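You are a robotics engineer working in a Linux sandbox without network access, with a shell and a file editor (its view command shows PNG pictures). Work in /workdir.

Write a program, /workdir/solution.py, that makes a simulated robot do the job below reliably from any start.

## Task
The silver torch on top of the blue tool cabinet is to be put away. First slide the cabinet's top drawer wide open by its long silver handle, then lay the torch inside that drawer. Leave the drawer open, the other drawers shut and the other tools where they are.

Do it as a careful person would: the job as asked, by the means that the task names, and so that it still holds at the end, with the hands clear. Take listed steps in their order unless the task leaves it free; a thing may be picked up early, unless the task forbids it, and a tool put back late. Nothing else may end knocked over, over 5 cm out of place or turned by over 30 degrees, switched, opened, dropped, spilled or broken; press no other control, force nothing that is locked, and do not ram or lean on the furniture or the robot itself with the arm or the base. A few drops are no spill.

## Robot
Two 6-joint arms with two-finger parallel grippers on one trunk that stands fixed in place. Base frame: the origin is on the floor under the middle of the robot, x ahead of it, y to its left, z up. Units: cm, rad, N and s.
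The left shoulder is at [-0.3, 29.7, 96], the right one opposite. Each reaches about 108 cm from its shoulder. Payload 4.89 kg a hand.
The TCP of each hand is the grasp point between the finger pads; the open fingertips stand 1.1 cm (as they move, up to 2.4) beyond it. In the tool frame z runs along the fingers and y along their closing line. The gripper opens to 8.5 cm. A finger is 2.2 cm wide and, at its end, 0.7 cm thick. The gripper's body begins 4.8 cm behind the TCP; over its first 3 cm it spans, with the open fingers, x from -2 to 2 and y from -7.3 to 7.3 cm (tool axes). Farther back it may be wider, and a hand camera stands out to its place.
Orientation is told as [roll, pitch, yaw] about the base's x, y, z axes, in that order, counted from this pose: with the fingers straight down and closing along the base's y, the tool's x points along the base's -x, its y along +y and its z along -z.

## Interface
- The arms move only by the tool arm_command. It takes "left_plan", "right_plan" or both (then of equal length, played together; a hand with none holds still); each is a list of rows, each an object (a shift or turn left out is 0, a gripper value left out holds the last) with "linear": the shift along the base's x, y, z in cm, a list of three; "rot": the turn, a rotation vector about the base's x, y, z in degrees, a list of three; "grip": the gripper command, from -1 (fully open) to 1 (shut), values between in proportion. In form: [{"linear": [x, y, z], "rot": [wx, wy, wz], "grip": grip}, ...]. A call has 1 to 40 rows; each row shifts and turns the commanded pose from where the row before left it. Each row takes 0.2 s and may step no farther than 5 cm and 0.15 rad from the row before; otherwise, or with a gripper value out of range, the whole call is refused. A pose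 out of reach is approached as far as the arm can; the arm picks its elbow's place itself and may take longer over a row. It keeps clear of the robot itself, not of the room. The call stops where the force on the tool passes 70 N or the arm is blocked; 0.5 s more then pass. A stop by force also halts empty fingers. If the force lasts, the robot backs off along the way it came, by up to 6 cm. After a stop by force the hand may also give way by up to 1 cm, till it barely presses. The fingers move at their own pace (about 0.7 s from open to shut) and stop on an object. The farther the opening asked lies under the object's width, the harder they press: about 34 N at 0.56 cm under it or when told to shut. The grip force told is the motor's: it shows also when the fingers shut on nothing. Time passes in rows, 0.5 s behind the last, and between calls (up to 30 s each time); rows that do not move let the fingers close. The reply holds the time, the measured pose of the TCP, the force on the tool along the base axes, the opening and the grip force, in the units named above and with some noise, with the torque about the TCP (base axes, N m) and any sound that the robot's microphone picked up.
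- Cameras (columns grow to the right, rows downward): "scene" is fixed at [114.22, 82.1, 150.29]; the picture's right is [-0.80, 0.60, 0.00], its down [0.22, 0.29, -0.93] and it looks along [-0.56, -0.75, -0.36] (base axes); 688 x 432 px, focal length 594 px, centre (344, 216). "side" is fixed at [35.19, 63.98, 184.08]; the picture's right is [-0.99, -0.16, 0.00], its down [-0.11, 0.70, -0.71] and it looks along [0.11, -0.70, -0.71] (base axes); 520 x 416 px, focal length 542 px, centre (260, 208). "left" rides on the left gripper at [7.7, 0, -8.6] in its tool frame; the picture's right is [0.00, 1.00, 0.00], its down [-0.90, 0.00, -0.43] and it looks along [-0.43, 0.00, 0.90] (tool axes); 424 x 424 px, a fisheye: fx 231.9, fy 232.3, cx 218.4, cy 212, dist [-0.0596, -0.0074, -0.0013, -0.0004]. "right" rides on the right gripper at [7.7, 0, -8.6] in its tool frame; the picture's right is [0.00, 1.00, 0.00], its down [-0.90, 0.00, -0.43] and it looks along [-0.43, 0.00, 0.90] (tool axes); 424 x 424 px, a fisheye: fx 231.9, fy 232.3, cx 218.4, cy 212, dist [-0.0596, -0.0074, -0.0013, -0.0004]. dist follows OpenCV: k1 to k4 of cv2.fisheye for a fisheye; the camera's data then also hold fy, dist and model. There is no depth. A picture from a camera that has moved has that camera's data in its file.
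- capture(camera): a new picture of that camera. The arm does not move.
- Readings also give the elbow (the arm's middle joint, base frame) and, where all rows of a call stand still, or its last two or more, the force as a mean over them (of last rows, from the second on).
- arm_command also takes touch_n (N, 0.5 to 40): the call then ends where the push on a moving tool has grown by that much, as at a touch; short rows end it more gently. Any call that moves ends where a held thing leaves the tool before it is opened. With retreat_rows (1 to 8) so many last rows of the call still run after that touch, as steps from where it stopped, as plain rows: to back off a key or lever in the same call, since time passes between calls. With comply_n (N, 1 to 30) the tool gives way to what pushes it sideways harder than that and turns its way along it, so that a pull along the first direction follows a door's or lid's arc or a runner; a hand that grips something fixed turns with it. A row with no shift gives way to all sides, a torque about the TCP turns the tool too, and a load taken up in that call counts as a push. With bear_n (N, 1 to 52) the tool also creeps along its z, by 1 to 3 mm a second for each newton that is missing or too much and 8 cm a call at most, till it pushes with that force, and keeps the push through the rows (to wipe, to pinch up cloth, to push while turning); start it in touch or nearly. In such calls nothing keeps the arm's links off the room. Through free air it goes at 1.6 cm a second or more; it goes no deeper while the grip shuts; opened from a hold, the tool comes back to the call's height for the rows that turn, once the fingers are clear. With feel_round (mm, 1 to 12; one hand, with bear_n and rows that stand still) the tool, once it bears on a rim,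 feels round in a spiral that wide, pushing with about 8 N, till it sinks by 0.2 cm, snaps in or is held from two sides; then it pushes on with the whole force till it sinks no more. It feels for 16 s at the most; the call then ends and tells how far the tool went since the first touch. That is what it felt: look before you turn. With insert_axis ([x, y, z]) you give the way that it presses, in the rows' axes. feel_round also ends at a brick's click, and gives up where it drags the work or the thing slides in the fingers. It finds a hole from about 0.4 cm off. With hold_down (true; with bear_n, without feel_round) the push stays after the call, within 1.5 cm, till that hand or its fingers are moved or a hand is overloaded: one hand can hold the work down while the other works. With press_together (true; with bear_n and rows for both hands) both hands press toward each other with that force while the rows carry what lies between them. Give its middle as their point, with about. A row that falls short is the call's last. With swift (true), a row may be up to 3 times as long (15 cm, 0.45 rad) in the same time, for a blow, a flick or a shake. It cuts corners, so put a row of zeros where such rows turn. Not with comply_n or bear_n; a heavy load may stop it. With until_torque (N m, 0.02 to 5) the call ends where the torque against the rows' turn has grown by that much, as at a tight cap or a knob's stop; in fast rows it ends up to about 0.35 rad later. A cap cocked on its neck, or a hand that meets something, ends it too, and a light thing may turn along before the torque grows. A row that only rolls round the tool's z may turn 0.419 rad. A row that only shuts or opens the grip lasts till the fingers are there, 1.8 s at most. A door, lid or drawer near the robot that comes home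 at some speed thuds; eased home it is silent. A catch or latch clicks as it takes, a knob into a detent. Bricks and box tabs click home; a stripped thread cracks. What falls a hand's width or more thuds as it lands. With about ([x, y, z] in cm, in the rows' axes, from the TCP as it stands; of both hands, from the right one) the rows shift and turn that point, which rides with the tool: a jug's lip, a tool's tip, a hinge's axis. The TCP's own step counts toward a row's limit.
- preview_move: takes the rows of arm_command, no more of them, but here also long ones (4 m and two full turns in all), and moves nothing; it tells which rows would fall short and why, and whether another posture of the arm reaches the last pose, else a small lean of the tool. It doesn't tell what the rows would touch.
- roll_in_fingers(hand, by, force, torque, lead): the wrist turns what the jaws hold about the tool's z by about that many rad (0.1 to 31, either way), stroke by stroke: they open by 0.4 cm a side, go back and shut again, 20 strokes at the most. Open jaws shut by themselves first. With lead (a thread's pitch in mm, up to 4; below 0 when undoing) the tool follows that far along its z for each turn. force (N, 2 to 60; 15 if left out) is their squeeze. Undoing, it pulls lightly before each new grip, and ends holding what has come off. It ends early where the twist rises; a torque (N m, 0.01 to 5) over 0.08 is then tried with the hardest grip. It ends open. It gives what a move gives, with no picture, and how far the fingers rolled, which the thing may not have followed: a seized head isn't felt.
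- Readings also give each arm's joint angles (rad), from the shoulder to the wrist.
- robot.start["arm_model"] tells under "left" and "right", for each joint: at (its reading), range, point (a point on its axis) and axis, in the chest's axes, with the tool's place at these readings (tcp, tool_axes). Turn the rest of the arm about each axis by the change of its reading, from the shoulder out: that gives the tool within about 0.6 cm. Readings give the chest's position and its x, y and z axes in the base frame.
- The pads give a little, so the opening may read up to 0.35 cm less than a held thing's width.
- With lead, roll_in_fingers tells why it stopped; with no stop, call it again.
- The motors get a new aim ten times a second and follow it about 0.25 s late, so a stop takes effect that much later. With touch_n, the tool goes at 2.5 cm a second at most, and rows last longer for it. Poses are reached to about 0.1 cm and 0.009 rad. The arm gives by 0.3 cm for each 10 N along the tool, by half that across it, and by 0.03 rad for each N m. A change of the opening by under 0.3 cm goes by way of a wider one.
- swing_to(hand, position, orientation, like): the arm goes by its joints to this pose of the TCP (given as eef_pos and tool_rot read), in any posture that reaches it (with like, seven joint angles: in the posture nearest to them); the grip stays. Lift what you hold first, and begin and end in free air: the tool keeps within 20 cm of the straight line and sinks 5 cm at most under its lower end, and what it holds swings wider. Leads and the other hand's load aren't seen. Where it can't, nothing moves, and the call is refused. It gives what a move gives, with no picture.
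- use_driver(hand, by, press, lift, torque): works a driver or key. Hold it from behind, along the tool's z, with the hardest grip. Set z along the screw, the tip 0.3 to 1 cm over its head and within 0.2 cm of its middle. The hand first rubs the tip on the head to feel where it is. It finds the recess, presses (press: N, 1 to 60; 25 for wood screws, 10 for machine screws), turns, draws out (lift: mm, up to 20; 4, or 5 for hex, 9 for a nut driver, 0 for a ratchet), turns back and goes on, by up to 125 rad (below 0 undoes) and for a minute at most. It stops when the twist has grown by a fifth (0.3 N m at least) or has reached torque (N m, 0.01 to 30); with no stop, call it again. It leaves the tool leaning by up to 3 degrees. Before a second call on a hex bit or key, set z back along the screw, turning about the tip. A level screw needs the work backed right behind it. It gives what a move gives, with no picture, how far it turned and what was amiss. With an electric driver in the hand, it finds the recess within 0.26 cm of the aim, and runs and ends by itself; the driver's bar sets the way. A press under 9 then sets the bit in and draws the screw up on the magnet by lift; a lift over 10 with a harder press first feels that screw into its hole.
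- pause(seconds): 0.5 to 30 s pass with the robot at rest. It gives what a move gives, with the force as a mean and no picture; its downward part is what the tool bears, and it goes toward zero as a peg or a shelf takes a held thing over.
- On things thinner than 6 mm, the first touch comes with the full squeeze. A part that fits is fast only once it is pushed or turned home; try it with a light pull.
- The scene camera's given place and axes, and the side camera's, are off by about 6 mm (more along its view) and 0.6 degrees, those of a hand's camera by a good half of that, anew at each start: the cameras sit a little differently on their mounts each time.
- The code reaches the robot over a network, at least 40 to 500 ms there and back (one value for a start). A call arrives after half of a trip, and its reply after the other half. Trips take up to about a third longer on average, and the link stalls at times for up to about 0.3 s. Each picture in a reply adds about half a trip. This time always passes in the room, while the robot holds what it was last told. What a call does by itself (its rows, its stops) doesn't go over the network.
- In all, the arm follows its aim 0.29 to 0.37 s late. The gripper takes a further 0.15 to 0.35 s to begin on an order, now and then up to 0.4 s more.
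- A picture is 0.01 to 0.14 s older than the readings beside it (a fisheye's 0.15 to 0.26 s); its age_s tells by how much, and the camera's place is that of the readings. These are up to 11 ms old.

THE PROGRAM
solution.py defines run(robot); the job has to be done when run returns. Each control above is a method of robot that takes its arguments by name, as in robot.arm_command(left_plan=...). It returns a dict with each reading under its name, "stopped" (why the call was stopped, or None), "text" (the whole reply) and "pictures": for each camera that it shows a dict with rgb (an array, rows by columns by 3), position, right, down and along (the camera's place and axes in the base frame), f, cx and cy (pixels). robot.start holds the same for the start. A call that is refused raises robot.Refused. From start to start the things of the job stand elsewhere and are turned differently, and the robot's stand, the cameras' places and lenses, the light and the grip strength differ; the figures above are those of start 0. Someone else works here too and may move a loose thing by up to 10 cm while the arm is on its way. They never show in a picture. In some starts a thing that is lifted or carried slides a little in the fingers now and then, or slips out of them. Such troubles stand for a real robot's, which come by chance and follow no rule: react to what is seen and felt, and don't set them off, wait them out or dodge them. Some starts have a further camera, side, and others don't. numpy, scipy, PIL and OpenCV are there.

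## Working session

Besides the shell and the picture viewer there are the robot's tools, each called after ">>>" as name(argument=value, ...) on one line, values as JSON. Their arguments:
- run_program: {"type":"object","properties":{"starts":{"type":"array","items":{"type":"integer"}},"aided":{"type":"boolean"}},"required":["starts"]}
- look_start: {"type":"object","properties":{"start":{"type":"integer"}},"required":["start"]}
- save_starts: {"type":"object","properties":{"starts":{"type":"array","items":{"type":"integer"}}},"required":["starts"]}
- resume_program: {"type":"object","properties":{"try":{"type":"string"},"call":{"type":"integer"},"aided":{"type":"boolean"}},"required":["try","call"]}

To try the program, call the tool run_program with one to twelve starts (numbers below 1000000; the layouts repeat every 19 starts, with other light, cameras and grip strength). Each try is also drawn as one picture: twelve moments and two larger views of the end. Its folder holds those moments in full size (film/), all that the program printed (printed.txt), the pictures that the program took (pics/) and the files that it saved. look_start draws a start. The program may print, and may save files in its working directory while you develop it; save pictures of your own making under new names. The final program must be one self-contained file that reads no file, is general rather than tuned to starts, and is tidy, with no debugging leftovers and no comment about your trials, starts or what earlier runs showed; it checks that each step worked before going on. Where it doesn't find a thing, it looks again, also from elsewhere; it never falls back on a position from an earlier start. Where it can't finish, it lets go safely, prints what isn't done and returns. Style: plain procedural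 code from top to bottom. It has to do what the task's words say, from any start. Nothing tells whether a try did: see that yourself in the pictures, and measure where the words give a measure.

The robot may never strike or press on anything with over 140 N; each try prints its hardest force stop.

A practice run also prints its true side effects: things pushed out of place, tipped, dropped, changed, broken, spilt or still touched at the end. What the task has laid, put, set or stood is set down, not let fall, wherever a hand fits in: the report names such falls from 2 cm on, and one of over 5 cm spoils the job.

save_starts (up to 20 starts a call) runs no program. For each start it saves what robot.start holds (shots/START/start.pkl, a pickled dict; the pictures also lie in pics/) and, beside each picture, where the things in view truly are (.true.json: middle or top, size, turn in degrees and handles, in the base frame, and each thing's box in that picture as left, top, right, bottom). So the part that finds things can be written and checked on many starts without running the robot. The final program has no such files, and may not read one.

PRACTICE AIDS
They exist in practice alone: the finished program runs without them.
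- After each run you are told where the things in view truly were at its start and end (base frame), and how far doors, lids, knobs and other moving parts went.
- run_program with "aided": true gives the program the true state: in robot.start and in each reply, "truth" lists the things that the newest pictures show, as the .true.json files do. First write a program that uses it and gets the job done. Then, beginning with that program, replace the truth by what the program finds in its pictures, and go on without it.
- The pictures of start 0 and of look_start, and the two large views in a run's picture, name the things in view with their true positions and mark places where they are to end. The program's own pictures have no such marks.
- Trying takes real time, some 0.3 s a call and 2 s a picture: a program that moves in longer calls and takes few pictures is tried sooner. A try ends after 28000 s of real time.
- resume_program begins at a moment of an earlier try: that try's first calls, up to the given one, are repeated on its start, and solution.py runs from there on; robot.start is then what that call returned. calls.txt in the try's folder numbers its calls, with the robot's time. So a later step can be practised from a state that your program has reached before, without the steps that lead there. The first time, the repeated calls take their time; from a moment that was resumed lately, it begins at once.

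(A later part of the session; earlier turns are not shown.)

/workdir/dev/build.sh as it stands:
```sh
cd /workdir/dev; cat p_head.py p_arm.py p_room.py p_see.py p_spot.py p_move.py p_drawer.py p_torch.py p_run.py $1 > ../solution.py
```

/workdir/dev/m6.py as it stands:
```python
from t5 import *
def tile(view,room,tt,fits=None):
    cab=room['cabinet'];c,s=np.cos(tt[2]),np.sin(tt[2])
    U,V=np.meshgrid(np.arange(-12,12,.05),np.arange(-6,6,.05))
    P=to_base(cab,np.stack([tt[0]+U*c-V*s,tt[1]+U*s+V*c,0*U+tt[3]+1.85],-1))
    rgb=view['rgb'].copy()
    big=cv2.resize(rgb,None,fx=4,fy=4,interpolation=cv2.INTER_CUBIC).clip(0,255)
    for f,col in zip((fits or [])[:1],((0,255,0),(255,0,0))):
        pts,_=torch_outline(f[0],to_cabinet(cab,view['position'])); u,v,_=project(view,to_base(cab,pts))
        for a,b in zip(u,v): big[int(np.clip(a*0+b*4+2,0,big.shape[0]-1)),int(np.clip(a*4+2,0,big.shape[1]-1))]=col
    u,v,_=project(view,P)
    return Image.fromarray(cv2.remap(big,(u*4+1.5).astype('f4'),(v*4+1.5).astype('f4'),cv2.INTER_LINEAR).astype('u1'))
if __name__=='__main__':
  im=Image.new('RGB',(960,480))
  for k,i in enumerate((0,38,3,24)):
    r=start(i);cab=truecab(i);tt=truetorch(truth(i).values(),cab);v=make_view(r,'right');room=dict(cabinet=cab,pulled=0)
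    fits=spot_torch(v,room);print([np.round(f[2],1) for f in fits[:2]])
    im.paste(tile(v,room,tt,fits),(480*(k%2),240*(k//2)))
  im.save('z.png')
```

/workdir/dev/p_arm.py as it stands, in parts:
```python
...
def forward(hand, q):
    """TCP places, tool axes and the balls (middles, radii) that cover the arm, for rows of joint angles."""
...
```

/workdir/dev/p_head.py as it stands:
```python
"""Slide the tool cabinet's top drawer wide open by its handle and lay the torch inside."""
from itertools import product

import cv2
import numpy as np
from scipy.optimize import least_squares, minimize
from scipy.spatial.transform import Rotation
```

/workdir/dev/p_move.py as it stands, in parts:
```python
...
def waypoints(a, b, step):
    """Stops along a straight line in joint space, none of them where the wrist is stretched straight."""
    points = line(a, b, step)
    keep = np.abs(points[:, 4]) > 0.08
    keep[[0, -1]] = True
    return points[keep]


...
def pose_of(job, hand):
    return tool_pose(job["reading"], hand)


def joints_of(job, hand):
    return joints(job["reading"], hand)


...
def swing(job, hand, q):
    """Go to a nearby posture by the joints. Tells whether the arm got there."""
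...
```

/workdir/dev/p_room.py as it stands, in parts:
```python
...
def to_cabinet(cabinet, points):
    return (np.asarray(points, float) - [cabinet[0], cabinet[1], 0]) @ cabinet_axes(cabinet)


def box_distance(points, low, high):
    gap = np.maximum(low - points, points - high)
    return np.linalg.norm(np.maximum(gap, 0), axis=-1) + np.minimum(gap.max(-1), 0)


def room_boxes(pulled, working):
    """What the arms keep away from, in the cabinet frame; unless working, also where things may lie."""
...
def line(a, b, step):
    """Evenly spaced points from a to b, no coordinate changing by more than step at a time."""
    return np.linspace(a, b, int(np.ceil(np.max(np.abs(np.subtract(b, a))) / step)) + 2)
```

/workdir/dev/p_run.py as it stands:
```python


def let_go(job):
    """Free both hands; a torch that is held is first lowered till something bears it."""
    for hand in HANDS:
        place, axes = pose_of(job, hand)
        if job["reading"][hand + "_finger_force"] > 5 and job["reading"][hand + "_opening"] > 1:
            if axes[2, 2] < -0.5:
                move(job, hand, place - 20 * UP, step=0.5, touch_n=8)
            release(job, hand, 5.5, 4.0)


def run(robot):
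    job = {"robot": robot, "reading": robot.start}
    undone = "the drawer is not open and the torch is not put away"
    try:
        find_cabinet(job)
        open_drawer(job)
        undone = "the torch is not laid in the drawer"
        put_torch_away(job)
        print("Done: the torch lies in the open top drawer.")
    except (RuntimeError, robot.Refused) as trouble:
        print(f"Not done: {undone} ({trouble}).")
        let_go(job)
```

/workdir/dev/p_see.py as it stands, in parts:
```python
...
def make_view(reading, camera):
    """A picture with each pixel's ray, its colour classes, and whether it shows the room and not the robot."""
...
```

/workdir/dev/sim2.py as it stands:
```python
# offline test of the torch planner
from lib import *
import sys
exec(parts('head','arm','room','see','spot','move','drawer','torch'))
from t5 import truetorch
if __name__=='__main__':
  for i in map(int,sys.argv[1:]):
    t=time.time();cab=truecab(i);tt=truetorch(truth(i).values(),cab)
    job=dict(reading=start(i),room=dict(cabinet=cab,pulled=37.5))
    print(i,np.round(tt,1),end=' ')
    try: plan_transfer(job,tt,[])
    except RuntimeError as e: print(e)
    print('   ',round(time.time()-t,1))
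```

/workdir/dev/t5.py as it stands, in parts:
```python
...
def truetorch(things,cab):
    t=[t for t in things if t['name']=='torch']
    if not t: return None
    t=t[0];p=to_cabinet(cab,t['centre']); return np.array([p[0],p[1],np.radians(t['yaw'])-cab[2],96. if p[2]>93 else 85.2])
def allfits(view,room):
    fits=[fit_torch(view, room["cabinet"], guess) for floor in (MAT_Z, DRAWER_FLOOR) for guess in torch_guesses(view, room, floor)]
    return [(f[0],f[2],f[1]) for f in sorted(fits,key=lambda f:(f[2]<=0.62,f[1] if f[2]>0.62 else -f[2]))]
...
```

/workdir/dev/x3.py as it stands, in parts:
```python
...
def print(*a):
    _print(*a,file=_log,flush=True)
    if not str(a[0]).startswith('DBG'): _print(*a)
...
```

```bash
cd /workdir/runs; for i in 0 4 10 17; do echo == $i; grep -v "travel\|DBG pull \|coarse\|fine" 008_start$i/dbg.txt | cut -c1-260; done
```

```text
== 0
DBG view 1 right t 12.2 [([-18.92, 17.87, 98.2], 3.51)]
DBG view 2 right t 25.8 [([-18.8, 17.73, 98.2], 3.52)]
DBG felt 0.12504394939245067 False
DBG pulled 2.0341543132589135 None [3.3, -3.8, -0.2] 2.37 33.7
DBG pulled 18.785572448294435 None [4.5, -0.6, 0.3] 2.37 33.6
DBG pulled 35.01361538261966 None [7.8, 3.8, 0.4] 2.37 33.9
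DBG pulled 37.73598183389567 stopped in row 13 (left hand): the force on the tool changed by as much as was asked; the commanded pose now lies on the row's line, as far along as the tool got [-2.4, 2.8, 3.4] 2.37 33.6
DBG view 3 right t 98.0 [([-18.6, 17.81, 98.2], 3.52)]
DBG seen 32.25 37.5
DBG felt 33.04781602533484 False
DBG pulled 34.907520093434826 None [2.6, -1.3, 0.1] 2.32 34.2
DBG pulled 35.02071662783345 None [5.1, -2.0, 0.6] 2.32 33.7
DBG pulled 37.81379311051733 stopped in row 14 (left hand): the force on the tool changed by as much as was asked; the commanded pose now lies on the row's line, as far along as the tool got [-1.0, 0.7, 0.4] 2.32 33.5
DBG view 4 right t 160.4 [([-18.6, 17.81, 98.2], 3.52)]
DBG seen 34.75 37.5
DBG view 5 right t 166.5 [([-18.6, 17.81, 98.2], 3.52)]
DBG fits [[-19.09, 17.77, 3.55, 96.0, -0.69, 0.87], [-42.33, -16.63, 1.12, 96.0, -0.37, 0.46]]
DBG plan 6.3 {'tilt': 0.0, 'roll': 0.0, 'skew': 0.0, 'side': 1, 'station': -2.6, 'width': 6, 'short': 0.92, 'hand': 'right', 'goal': [13.23, 0.0, 3.55, 85.2]}
DBG view 6 right t 183.0 [([-18.6, 17.81, 98.2], 3.52)]
DBG fits [[-18.28, 18.05, 3.53, 96.0, -0.87, 0.97], [-19.09, 17.73, 0.29, 96.0, -0.68, 0.52]]
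DBG down [-0.01  0.02  0.  ] None [-0.2, 0.5, -0.1]
DBG shut 2.97 33.3 [0.1, -0.6, -0.8]
DBG carried True None 2.97 [-0.2, -0.2, -1.6]
DBG set [-0.04  0.06  0.03] stopped in row 11 (right hand): the force on the tool changed by as much as was asked; the commanded pose now lies on the row's line, as far along as the tool got [-0.8, 0.2, -1.8] 2.97
DBG view 7 right t 221.4 [([12.93, -0.22, 87.4], 3.54)]
DBG fits [[12.8, 0.18, 0.55, 85.2, -0.58, 0.36], [13.36, -0.99, 0.34, 85.2, -0.58, 0.27]]
DBG view 8 right t 230.4 [([12.93, -0.22, 87.4], 3.54)]
DBG fits [[12.34, 0.14, 0.55, 85.2, -0.6, 0.35], [12.79, -0.95, 0.35, 85.2, -0.6, 0.29]]
DBG view 9 right t 239.8 [([12.93, -0.22, 87.4], 3.54)]
DBG fits [[13.24, -1.28, 0.27, 85.2, -0.57, 0.52], [15.15, -0.72, 0.38, 85.2, -0.55, 0.45]]
DBG view 10 right t 249.3 [([12.93, -0.22, 87.4], 3.54)]
DBG fits [[9.8, -1.79, 3.65, 85.2, -0.47, 0.35], [-7.64, 18.25, 1.65, 96.0, -0.44, 0.28]]
DBG view 11 right t 260.2 [([12.93, -0.22, 87.4], 3.54)]
DBG fits [[-43.08, -16.51, 4.53, 96.0, -0.29, 0.33], [-39.93, -18.27, 5.03, 96.0, -0.33, 0.2]]
DBG view 12 right t 275.9 [([12.93, -0.22, 87.4], 3.54)]
DBG fits [[-7.41, -15.64, 4.61, 96.0, -0.37, 0.12], [-36.2, -28.9, 0.11, 96.0, -0.37, 0.03]]
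DBG view 13 right t 284.5 [([12.93, -0.22, 87.4], 3.54)]
DBG fits [[13.28, -0.16, 3.55, 85.2, -0.71, 0.83], [13.41, -1.21, 0.38, 85.2, -0.61, 0.37]]
Done: the torch lies in the open top drawer.
== 4
DBG view 1 right t 14.6 [([-37.72, 24.64, 98.2], 4.49)]
DBG view 2 right t 32.6 [([-37.26, 24.11, 98.2], 4.51)]
DBG felt 0.22720121512568525 False
DBG pulled 2.086893387699267 None [4.9, -3.3, 0.4] 2.38 39.1
DBG pulled 18.851672856193577 None [1.0, -4.4, -1.8] 2.38 38.3
DBG pulled 35.02281332791997 None [-2.8, -6.6, -0.7] 2.38 38.9
DBG pulled 37.7807684486414 stopped in row 13 (left hand): the force on the tool changed by as much as was asked; the commanded pose now lies on the row's line, as far along as the tool got [-1.9, -1.6, -0.3] 2.38 39.0
DBG view 3 right t 107.3 [([-37.23, 23.94, 98.2], 4.51)]
DBG seen 37.25 37.5
DBG view 4 right t 115.5 [([-37.23, 23.94, 98.2], 4.51)]
DBG fits [[-37.63, 24.0, 4.54, 96.0, -0.97, 1.0], [-37.62, 23.89, 1.25, 96.0, -0.78, 0.69]]
DBG plan 15.8 {'tilt': 0.0, 'roll': -0.37, 'skew': 0.0, 'side': 1, 'station': -2.6, 'width': 6, 'short': 1.79, 'hand': 'right', 'goal': [14.6, 0.0, 4.54, 85.2]}
DBG view 5 right t 137.7 [([-37.23, 23.94, 98.2], 4.51)]
DBG fits [[-37.6, 23.8, 4.52, 96.0, -0.98, 1.0], [-38.8, 20.17, 4.44, 96.0, -0.64, 0.43]]
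DBG down [-0.03 -0.02  0.01] None [-0.2, -0.7, -0.2]
DBG shut 2.88 38.2 [-0.4, -0.6, -0.6]
DBG carried True None 2.88 [-0.6, 0.3, -2.5]
DBG set [0.16 0.06 0.03] stopped in row 13 (right hand): the force on the tool changed by as much as was asked; the commanded pose now lies on the row's line, as far along as the tool got [-0.5, 0.2, -1.5] 2.88
DBG view 6 right t 183.6 [([14.64, -0.08, 87.4], 4.55)]
DBG fits [[14.21, -0.1, 4.55, 85.2, -0.83, 0.99], [14.41, -0.36, 1.31, 85.2, -0.69, 0.56]]
Done: the torch lies in the open top drawer.
== 10
DBG view 1 left t 15.9 [([-34.16, 27.34, 98.2], 3.08)]
DBG view 2 left t 24.1 [([-34.29, 26.29, 98.2], 3.07)]
DBG felt 0.5152910006825628 False
DBG pulled 2.2253087013435384 None [5.6, 3.1, -0.2] 2.34 32.7
DBG pulled 18.79535650513296 None [4.0, 0.2, 0.2] 2.34 33.0
DBG pulled 34.94527484609441 None [4.3, -0.8, 0.1] 2.34 32.8
DBG pulled 38.11528909574536 stopped in row 15 (right hand): the force on the tool changed by as much as was asked; the commanded pose now lies on the row's line, as far along as the tool got [0.8, -0.9, 1.6] 2.34 33.1
DBG view 3 right t 105.2 [([-34.06, 26.91, 98.2], 3.07)]
DBG seen 37.25 37.5
DBG view 4 left t 122.2 [([-34.06, 26.91, 98.2], 3.07)]
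DBG fits [[-34.55, 27.37, 3.08, 96.0, -0.85, 0.77], [-34.87, 27.31, 0.03, 96.0, -0.72, 0.51]]
DBG plan 9.0 {'tilt': -0.26, 'roll': 0.0, 'skew': 0.0, 'side': 1, 'station': -2.6, 'width': 6, 'short': 1.16, 'hand': 'left', 'goal': [14.6, 15.0, 4.13, 85.2]}
DBG view 5 left t 135.6 [([-34.06, 26.91, 98.2], 3.07)]
DBG fits [[-34.47, 26.6, 3.08, 96.0, -0.91, 1.0], [-35.66, 26.51, 0.06, 96.0, -0.65, 0.5]]
DBG down [-0.1  -0.06 -0.  ] None [0.7, -0.5, -0.6]
DBG shut 2.99 32.5 [-0.3, 0.2, -0.2]
DBG carried True None 2.99 [0.6, 0.6, -2.2]
DBG set [ 0.09 -0.02 -0.  ] stopped in row 12 (left hand): the force on the tool changed by as much as was asked; the commanded pose now lies on the row's line, as far along as the tool got [0.4, 0.3, -0.3] 2.99
DBG view 6 left t 176.3 [([14.71, 15.2, 87.4], 4.1)]
DBG fits [[14.15, 15.37, 4.13, 85.2, -0.73, 0.8], [14.2, 14.98, 0.88, 85.2, -0.63, 0.48]]
Done: the torch lies in the open top drawer.
== 17
DBG view 1 left t 16.6 [([-34.76, 20.61, 98.2], 0.08)]
DBG view 2 left t 27.0 [([-35.85, 19.73, 98.2], 0.09)]
DBG felt -0.2917761670404486 False
DBG pulled 1.4882971366873439 None [2.3, 5.7, -0.4] 2.4 22.4
DBG pulled 18.808315787881753 None [1.8, 4.2, -2.5] 2.4 21.8
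DBG pulled 34.948232503945555 None [0.9, 3.5, -1.6] 2.4 22.1
DBG pulled 37.318224168906674 stopped in row 13 (right hand): the force on the tool changed by as much as was asked; the commanded pose now lies on the row's line, as far along as the tool got [0.0, 0.9, -0.5] 2.4 22.1
DBG view 3 left t 91.1 [([-35.7, 20.31, 98.2], 0.09)]
DBG seen 37.25 37.318224168906674
DBG view 4 left t 98.5 [([-35.7, 20.31, 98.2], 0.09)]
DBG fits [[-35.12, 20.63, 0.1, 96.0, -0.95, 1.0], [-35.03, 20.65, 3.18, 96.0, -0.63, 0.39]]
DBG plan 13.1 {'tilt': 0.26, 'roll': 0.24, 'skew': 0.0, 'side': 1, 'station': -2.6, 'width': 6, 'short': 1.71, 'hand': 'left', 'goal': [14.51, 0.0, 0.1, 85.2]}
DBG view 5 left t 120.3 [([-35.7, 20.31, 98.2], 0.09)]
DBG fits [[-35.99, 20.59, 0.1, 96.0, -0.83, 0.88], [-35.55, 20.67, 3.16, 96.0, -0.69, 0.53]]
DBG down [-0.15 -0.03 -0.04] None [0.3, 0.0, 0.1]
DBG shut 2.85 22.3 [0.1, -0.8, -0.2]
DBG carried True None 2.85 [-0.1, -1.3, -1.5]
DBG set [-0.08  0.1  -0.1 ] stopped in row 12 (left hand): the force on the tool changed by as much as was asked; the commanded pose now lies on the row's line, as far along as the tool got [-0.8, 0.2, 1.4] 2.85
DBG view 6 left t 165.3 [([14.55, -0.16, 87.4], 0.06)]
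DBG fits [[14.6, 0.7, 0.13, 85.2, -0.56, 0.41], [14.75, 0.66, 3.16, 85.2, -0.54, 0.37]]
DBG view 7 left t 181.5 [([14.55, -0.16, 87.4], 0.06)]
DBG fits [[14.82, -0.33, 0.13, 85.2, -0.56, 0.34], [20.77, -0.58, 3.4, 85.2, -0.41, 0.24]]
DBG view 8 left t 191.2 [([14.55, -0.16, 87.4], 0.06)]
DBG fits [[-6.92, 16.7, 1.65, 96.0, -0.42, 0.28], [-41.5, -9.33, 4.87, 96.0, -0.3, 0.25]]
DBG view 9 left t 210.0 [([14.55, -0.16, 87.4], 0.06)]
DBG fits [[13.53, -0.38, 3.3, 85.2, -0.45, 0.34], [-24.53, 7.29, 1.47, 96.0, -0.46, 0.3]]
DBG view 10 left t 219.0 [([14.55, -0.16, 87.4], 0.06)]
DBG fits [[-42.33, -7.72, 1.57, 96.0, -0.27, 0.3], [-17.53, -14.87, 0.11, 96.0, -0.44, 0.12]]
DBG view 11 left t 229.9 [([14.55, -0.16, 87.4], 0.06)]
DBG fits [[-19.09, -14.2, 3.15, 96.0, -0.36, 0.3], [-19.84, -15.97, 3.36, 96.0, -0.42, 0.05]]
DBG view 12 left t 241.6 [([14.55, -0.16, 87.4], 0.06)]
DBG fits [[14.93, -0.11, 0.03, 85.2, -0.57, 0.71], [-15.56, 6.35, 1.37, 96.0, -0.18, 0.34]]
Done: the torch lies in the open top drawer.
```

View /workdir/runs/008_start0/film.png

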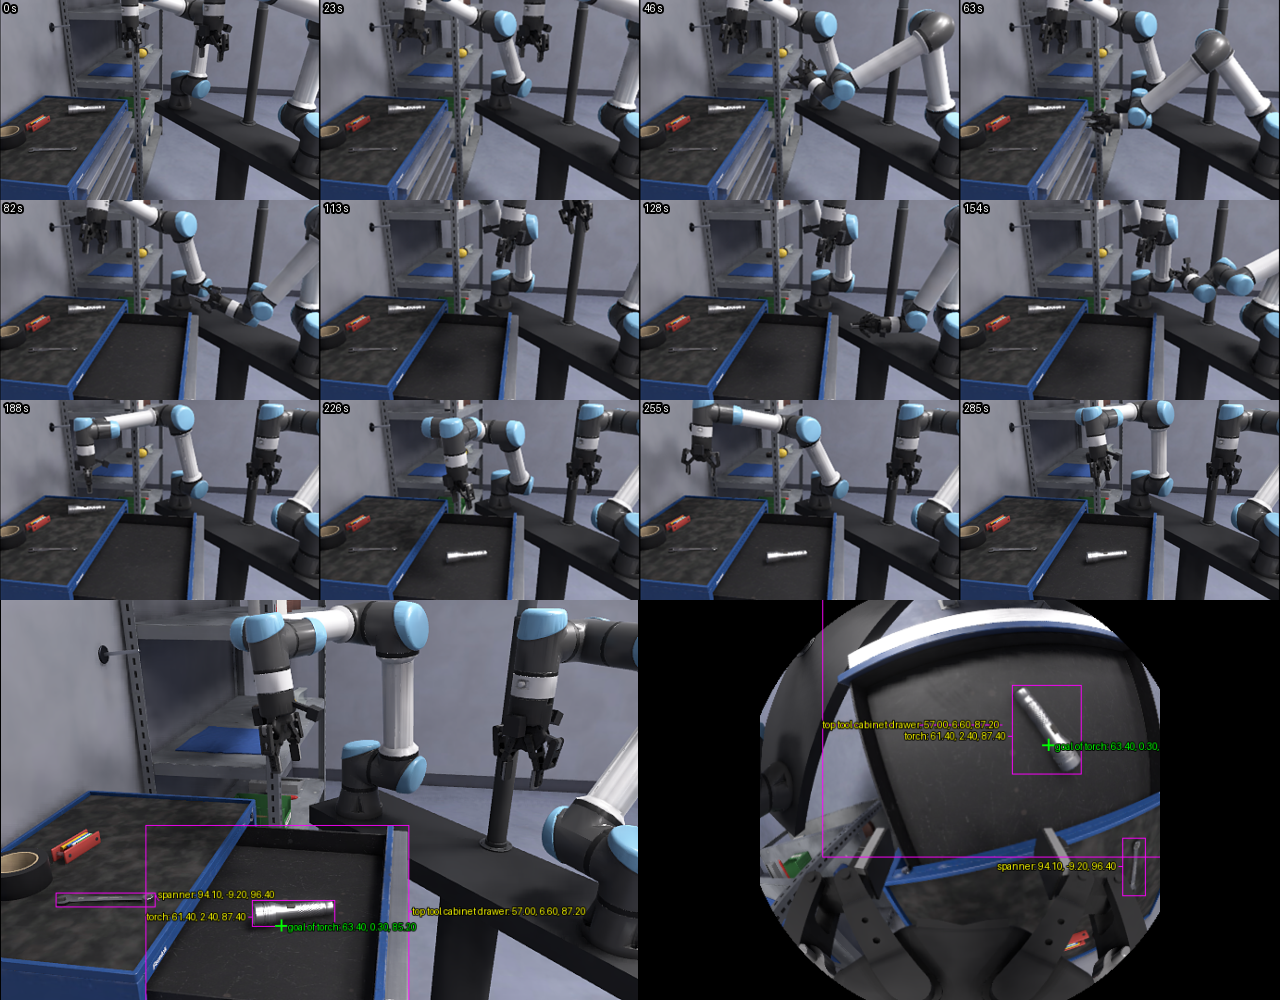

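```bash
cd /workdir/runs; grep "travel\|DBG pull \|seen\|felt\|fine" 008_start0/dbg.txt | cut -c1-400 | head -30; sed -n 20,95p 008_start0/calls.txt | cut -c1-220; echo; grep "travel\|DBG pull " 007_start0/printed.txt | cut -c1-400
```

```text
DBG travel right [[0.03, -0.11, 1.43, 1.32, 1.57, 0.03], [0.04, 0.41, 0.79, 1.41, 1.43, 1.61]]
DBG fine [70.31060288 -6.77467714  2.35737184] 23849.60546875 0.7512041661417075
DBG travel right [[0.04, 0.41, 0.79, 1.4, 1.42, 1.61], [0.2, 0.48, 0.68, 1.37, 1.6, -1.88]]
DBG fine [70.43068353 -6.85743602  2.36047138] 48632.16796875 0.7399903829694157
DBG pull 3.7 0.4 {'hand': 'left', 'wrist': -1, 'side': 1, 'slant': np.float64(-0.17453292519943295), 'along': np.float64(20.0)}
DBG travel left [[0.48, -0.13, 1.39, 1.26, 1.57, 0.48], [0.6, 0.2, 1.79, 1.18, -0.21, 1.07], [0.82, 0.57, 1.88, 0.88, -1.78, 1.57]]
DBG felt 0.12504394939245067 False
DBG travel left [[0.82, 0.07, 2.76, 1.27, -1.78, 1.57], [0.8, -0.1, 1.4, 1.3, 1.57, 0.8]]
DBG travel left [[0.8, -0.1, 1.4, 1.3, 1.57, 0.8], [0.8, -0.1, 0.8, 0.7, 1.57, 0.8]]
DBG travel right [[0.2, 0.48, 0.67, 1.37, 1.6, -1.89], [0.73, 0.55, 0.57, 1.08, 1.72, -1.37]]
DBG seen 32.25 37.5
DBG pull 3.7 0.4 {'hand': 'left', 'wrist': -1, 'side': 1, 'slant': np.float64(-0.17453292519943295), 'along': np.float64(20.0)}
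DBG travel left [[0.8, -0.1, 0.8, 0.7, 1.57, 0.8], [0.7, -0.31, 1.44, 0.55, 1.62, 0.82], [0.81, -0.06, 2.44, 1.03, -0.56, 1.45], [0.89, 0.05, 2.7, 1.18, -1.68, 1.54], [0.89, 0.07, 2.71, 1.21, -1.85, 1.57]]
DBG felt 33.04781602533484 False
DBG travel left [[0.83, 0.04, 2.75, 1.22, -1.79, 1.57], [0.2, -0.7, 2.0, 1.3, 1.57, 0.2]]
DBG seen 34.75 37.5
DBG travel right [[0.72, 0.55, 0.57, 1.08, 1.72, -1.36], [0.01, 0.5, 0.7, 1.27, 1.7, -2.09]]
DBG travel right [[0.01, 0.5, 0.7, 1.27, 1.7, -2.09], [-0.05, 0.32, 1.34, 1.66, 1.57, 0.32]]
DBG travel right [[0.52, 0.51, 1.35, 1.85, 1.57, 0.9], [0.4, 0.59, 0.8, 1.3, 1.45, 0.92]]
DBG travel right [[0.4, 0.59, 0.8, 1.3, 1.45, 0.92], [0.58, 0.75, 0.73, 1.35, 1.64, -0.46]]
DBG travel right [[0.58, 0.75, 0.73, 1.34, 1.64, -0.46], [0.01, 0.5, 0.7, 1.27, 1.7, -2.09]]
DBG travel right [[0.01, 0.5, 0.7, 1.27, 1.7, -2.09], [-0.04, 0.56, 0.8, 1.43, 1.64, -0.56]]
DBG travel right [[-0.04, 0.56, 0.8, 1.43, 1.65, -0.56], [0.08, 0.64, 0.71, 1.78, 1.41, -2.48]]
DBG travel right [[0.08, 0.64, 0.7, 1.78, 1.41, -2.48], [0.06, 0.79, 0.61, 1.8, 1.45, 1.63]]
DBG travel right [[0.06, 0.79, 0.61, 1.8, 1.44, 1.63], [0.26, 0.12, 1.46, 1.54, 1.43, 1.31]]
20 49.3 s swing_to
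21 51.3 s arm_command
22 52.7 s arm_command
23 55.3 s arm_command
24 56.5 s arm_command
25 58.3 s arm_command
26 61.5 s arm_command
27 63.0 s arm_command
28 65.6 s arm_command
29 69.8 s arm_command
30 74.0 s arm_command
31 77.2 s arm_command
32 79.2 s arm_command
33 80.7 s arm_command
34 82.4 s swing_to
35 84.0 s swing_to
36 85.6 s swing_to
37 87.2 s swing_to
38 88.8 s swing_to
39 90.4 s swing_to
40 92.0 s swing_to
41 93.2 s swing_to
42 94.7 s swing_to
43 96.8 s swing_to
44 98.0 s pause
45 98.2 s capture
46 113.3 s swing_to
47 114.6 s swing_to
48 116.2 s swing_to
49 117.8 s swing_to
50 120.0 s swing_to
51 121.4 s swing_to
52 122.8 s swing_to
53 124.2 s swing_to
54 125.3 s swing_to
55 126.4 s swing_to
56 128.2 s arm_command
57 129.6 s arm_command
58 131.6 s arm_command
59 132.8 s arm_command
60 134.4 s arm_command
61 137.8 s arm_command
62 139.3 s arm_command
63 141.7 s arm_command
64 142.7 s arm_command
65 146.0 s arm_command
66 147.5 s arm_command
67 149.3 s arm_command
68 151.0 s swing_to
69 152.6 s swing_to
70 154.2 s swing_to
71 155.8 s swing_to
72 157.4 s swing_to
73 159.0 s swing_to
74 160.4 s pause
75 160.6 s capture
76 163.9 s swing_to
77 165.3 s swing_to
78 166.5 s pause
79 166.6 s capture
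80 174.8 s swing_to
81 176.3 s swing_to
82 177.8 s swing_to
83 179.3 s swing_to
84 180.8 s swing_to
85 181.8 s arm_command
86 183.0 s pause
87 183.1 s capture
88 187.6 s arm_command
89 189.0 s arm_command
90 193.2 s arm_command
91 194.8 s arm_command
92 196.8 s arm_command
93 201.3 s arm_command
94 208.1 s arm_command
95 211.1 s arm_command

DBG travel right [[0.03, -0.11, 1.43, 1.32, 1.57, 0.03], [0.1, 0.46, 0.74, 1.48, 1.45, 2.73]]
DBG travel right [[0.1, 0.47, 0.74, 1.48, 1.45, 2.73], [0.23, 0.46, 0.76, 1.47, 1.75, -1.86]]
DBG pull 4.0 0.4 {'hand': 'left', 'wrist': -1, 'side': 1, 'slant': np.float64(-0.3490658503988659), 'along': np.float64(-15.0)}
DBG travel left [[0.47, -0.13, 1.39, 1.26, 1.57, 0.48], [0.18, 0.53, 1.8, 0.96, -0.96, 1.57], [0.23, 0.59, 1.84, 0.86, -1.37, 1.57]]
DBG travel left [[-0.64, 0.12, 2.68, 1.25, -0.49, 1.6], [-0.74, 0.39, 2.6, 1.9, -0.79, 1.32], [-0.6, -0.1, 1.4, 1.3, 1.57, -0.6]]
DBG travel right [[0.23, 0.46, 0.76, 1.48, 1.76, -1.86], [0.75, 0.56, 0.58, 1.07, 1.86, -1.33]]
DBG travel right [[0.75, 0.56, 0.58, 1.07, 1.86, -1.33], [0.07, 0.57, 0.65, 1.35, 1.84, -2.04]]
DBG travel right [[0.08, 0.57, 0.65, 1.36, 1.84, -2.04], [0.12, 0.44, 1.06, 1.46, 1.87, -1.44]]
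DBG travel right [[0.12, 0.44, 1.06, 1.46, 1.87, -1.44], [0.01, 0.59, 0.93, 1.36, 1.71, 0.04]]
```

```bash
cd /workdir/dev; cat > m10.py <<'EOF'
from m6 import *
fs=sys.argv[1:]
im=Image.new('RGB',(1440,240*((len(fs)+2)//3)))
for k,f in enumerate(fs):
    c,r,room,st=pickle.load(open('../runs/'+f+'.pkl','rb'));v=make_view(r,c);tt=truetorch(r['truth'],room['cabinet'])
    t=tile(v,room,tt,allfits(v,room));ImageDraw.Draw(t).text((2,2),f,fill='red')
    im.paste(t,(480*(k%3),240*(k//3)))
im.save('z.png')
EOF
python3 m10.py 008_start0/view{07,08,09,10,13} 008_start17/view{06,07,09,12} 008_start4/view06 008_start10/view06 008_start0/view05
```

```text
(no output)
```

View /workdir/dev/z.png

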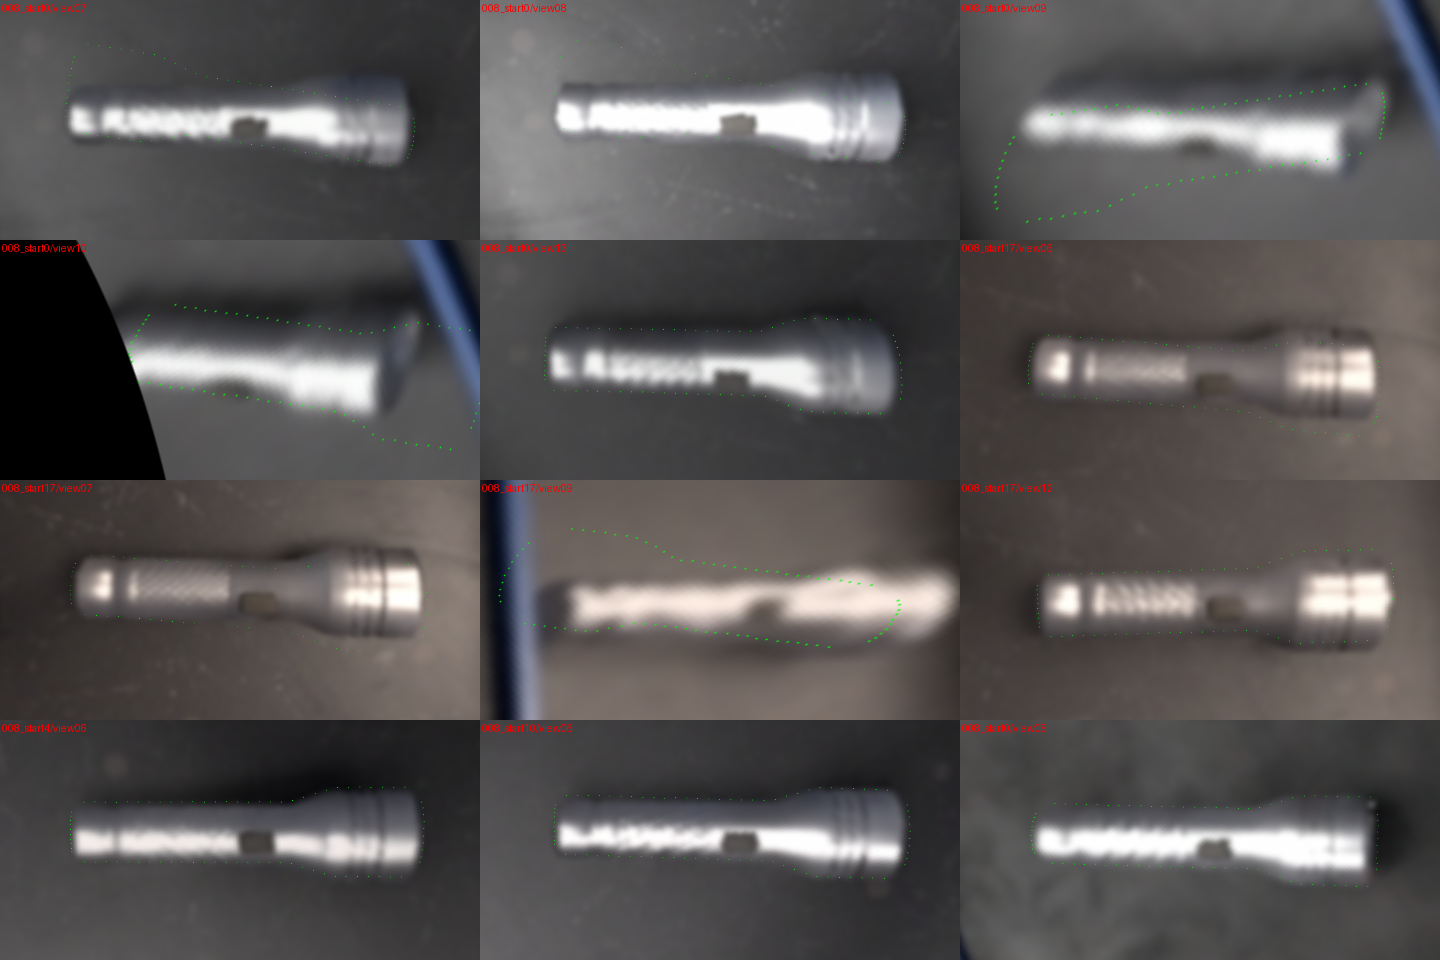

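```bash
cd /workdir/dev; cat > m11.py <<'EOF'
from sim2 import *
room=dict(cabinet=np.array([70.43068353,-6.85743602,2.36047138]),pulled=37.5)
a,b=np.array([[0.82, 0.07, 2.76, 1.27, -1.78, 1.57], [0.8, -0.1, 1.4, 1.3, 1.57, 0.8]])
q=line(a,b,0.12)[:14]
t,ax,m,r=forward('left',q);loc=to_cabinet(room['cabinet'],m[:,2:])
d=np.array([(box_distance(loc,*bb)-r[2:]) for bb in room_boxes(37.5,False)])
for k in range(len(q)):
    j=np.unravel_index(d[:,k].argmin(),d[:,k].shape);print(np.round(q[k],2),np.round(to_cabinet(room['cabinet'],t[k]),1),j[0],j[1]+2,round(d[:,k].min(),1))
print(waypoints(a,b,0.8))
EOF
python3 m11.py
cat > x4.py <<'EOF'

def run(robot):
    job=dict(robot=robot,reading=robot.start,room=dict(cabinet=np.array([70.43068353,-6.85743602,2.36047138]),pulled=37.5))
    def tell(tag):
        job['reading']=robot.pause(seconds=1.0)
        r=robot.capture(camera='side')
        print(tag,[t['now'] for t in r['truth'] if t['name']=='top tool cabinet drawer'],np.round(to_cabinet(job['room']['cabinet'],pose_of(job,'left')[0]),1),np.round(joints_of(job,'left'),2))
    tell('released'); tell('wait')
    a=joints_of(job,'left');b=np.array([0.8, -0.1, 1.4, 1.3, 1.57, 0.8])
    for q in waypoints(a,b,0.8)[1:4]:
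        swing(job,'left',q); print(job['reading']['text'][:200]); tell('swing')
EOF
sh build.sh x4.py
```

```text
[ 0.82  0.07  2.76  1.27 -1.78  1.57] [41.7 20.5 91.3] 2 32 1.7
[ 0.82  0.06  2.71  1.27 -1.66  1.54] [39.2 23.4 93.4] 2 32 -0.8
[ 0.82  0.06  2.67  1.27 -1.55  1.52] [37.1 26.2 95.5] 2 31 -1.8
[ 0.82  0.05  2.62  1.27 -1.43  1.49] [35.5 29.  97.7] 2 29 -2.1
[ 0.82  0.05  2.57  1.27 -1.32  1.46] [ 34.3  31.8 100. ] 2 27 -0.5
[ 0.82  0.04  2.53  1.28 -1.2   1.44] [ 33.4  34.5 102.2] 2 27 0.9
[ 0.82  0.03  2.48  1.28 -1.09  1.41] [ 33.   37.  104.3] 3 27 3.1
[ 0.82  0.03  2.43  1.28 -0.97  1.38] [ 32.9  39.3 106.3] 3 27 5.0
[ 0.81  0.02  2.38  1.28 -0.86  1.36] [ 33.1  41.5 108.1] 3 27 7.3
[ 0.81  0.02  2.34  1.28 -0.74  1.33] [ 33.6  43.5 109.8] 2 20 8.4
[ 0.81  0.01  2.29  1.28 -0.62  1.3 ] [ 34.3  45.2 111.2] 2 19 8.5
[ 0.81  0.01  2.24  1.28 -0.51  1.28] [ 35.1  46.6 112.3] 2 19 9.0
[ 0.81 -0.    2.2   1.28 -0.39  1.25] [ 36.1  47.8 113.3] 2 19 10.1
[ 0.81 -0.01  2.15  1.28 -0.28  1.22] [ 37.   48.6 114. ] 2 19 11.7
[[ 0.82        0.07        2.76        1.27       -1.78        1.57      ]
 [ 0.81666667  0.04166667  2.53333333  1.275      -1.22166667  1.44166667]
 [ 0.81333333  0.01333333  2.30666667  1.28       -0.66333333  1.31333333]
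 [ 0.81       -0.015       2.08        1.285      -0.105       1.185     ]
 [ 0.80666667 -0.04333333  1.85333333  1.29        0.45333333  1.05666667]
 [ 0.80333333 -0.07166667  1.62666667  1.295       1.01166667  0.92833333]
 [ 0.8        -0.1         1.4         1.3         1.57        0.8       ]]
```

>>> resume_program(try="008_start0", call=33, aided=true)

```text
start 0: the program ran to its end; ended at 95 s after 13 calls; force stops 0; side effects: none; picture: runs/009_start0/film.png
truly, at the start (base frame, cm): top tool cabinet drawer middle [82.1, -18.4, 87.2], slid to 0.0 (shut 0.0, open 37.5); torch middle [71.1, -32.6, 98.2], turned -23.0 degrees
truly, at the end (base frame, cm): top tool cabinet drawer middle [58.9, 4.8, 87.2], slid to 32.88 (shut 0.0, open 37.5); torch middle [71.1, -32.6, 98.2], turned -23.0 degrees; top tool cabinet drawer inside top [65.2, -1.5, 85.2], turned -135.0 degrees; spanner middle [94.1, -9.2, 96.4], turned -35.0 degrees; hex key set middle [92.9, -32.1, 97.4], turned 35.0 degrees
truly, parts that move: top tool cabinet drawer slides from 0 (shut) to 375 (open) mm: 0 at the start, 0 to 375 on the way, 328.8 at the end; second tool cabinet drawer slides from 0 (shut) to 375 (open) mm: 0 at the start, 0 to 0 on the way, 0 at the end; third tool cabinet drawer slides from 0 (shut) to 375 (open) mm: 0 at the start, 0 to 0 on the way, 0 at the end; fourth tool cabinet drawer slides from 0 (shut) to 375 (open) mm: 0 at the start, 0 to 0 on the way, 0 at the end
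released [37.5] [41.6 20.6 91.6] [ 0.84  0.07  2.75  1.26 -1.81  1.57]
wait [37.5] [41.6 20.6 91.6] [ 0.84  0.07  2.75  1.26 -1.81  1.57]
time_s: 85.7
left_eef_pos: [22.6, -7.63, 102.17]
left_tool_rot: [1.838, 0.208, -2.684]
left_ft_force: [-0.7, -1.0, -0.7]
left_moment: [0.0, 0.01, 0.01]
left_opening: 5.51
left_finger_force: 0.0
left_j
swing [32.88] [ 33.4  34.2 102.2] [ 0.83  0.04  2.53  1.27 -1.24  1.45]
time_s: 89.2
left_eef_pos: [14.75, -14.83, 111.12]
left_tool_rot: [1.977, 0.642, -3.101]
left_ft_force: [-0.3, -0.8, -0.4]
left_moment: [-0.01, 0.0, -0.03]
left_opening: 5.51
left_finger_force: 0.0
le
swing [32.88] [ 33.9  44.9 111.1] [ 0.82  0.01  2.3   1.27 -0.68  1.31]
time_s: 92.7
left_eef_pos: [8.14, -14.99, 115.07]
left_tool_rot: [1.787, 1.17, 2.607]
left_ft_force: [-0.3, 0.5, 0.0]
left_moment: [0.03, 0.03, 0.0]
left_opening: 5.51
left_finger_force: 0.0
left_join
swing [32.88] [ 38.5  49.7 115.1] [ 0.82 -0.02  2.08  1.29 -0.12  1.19]
```

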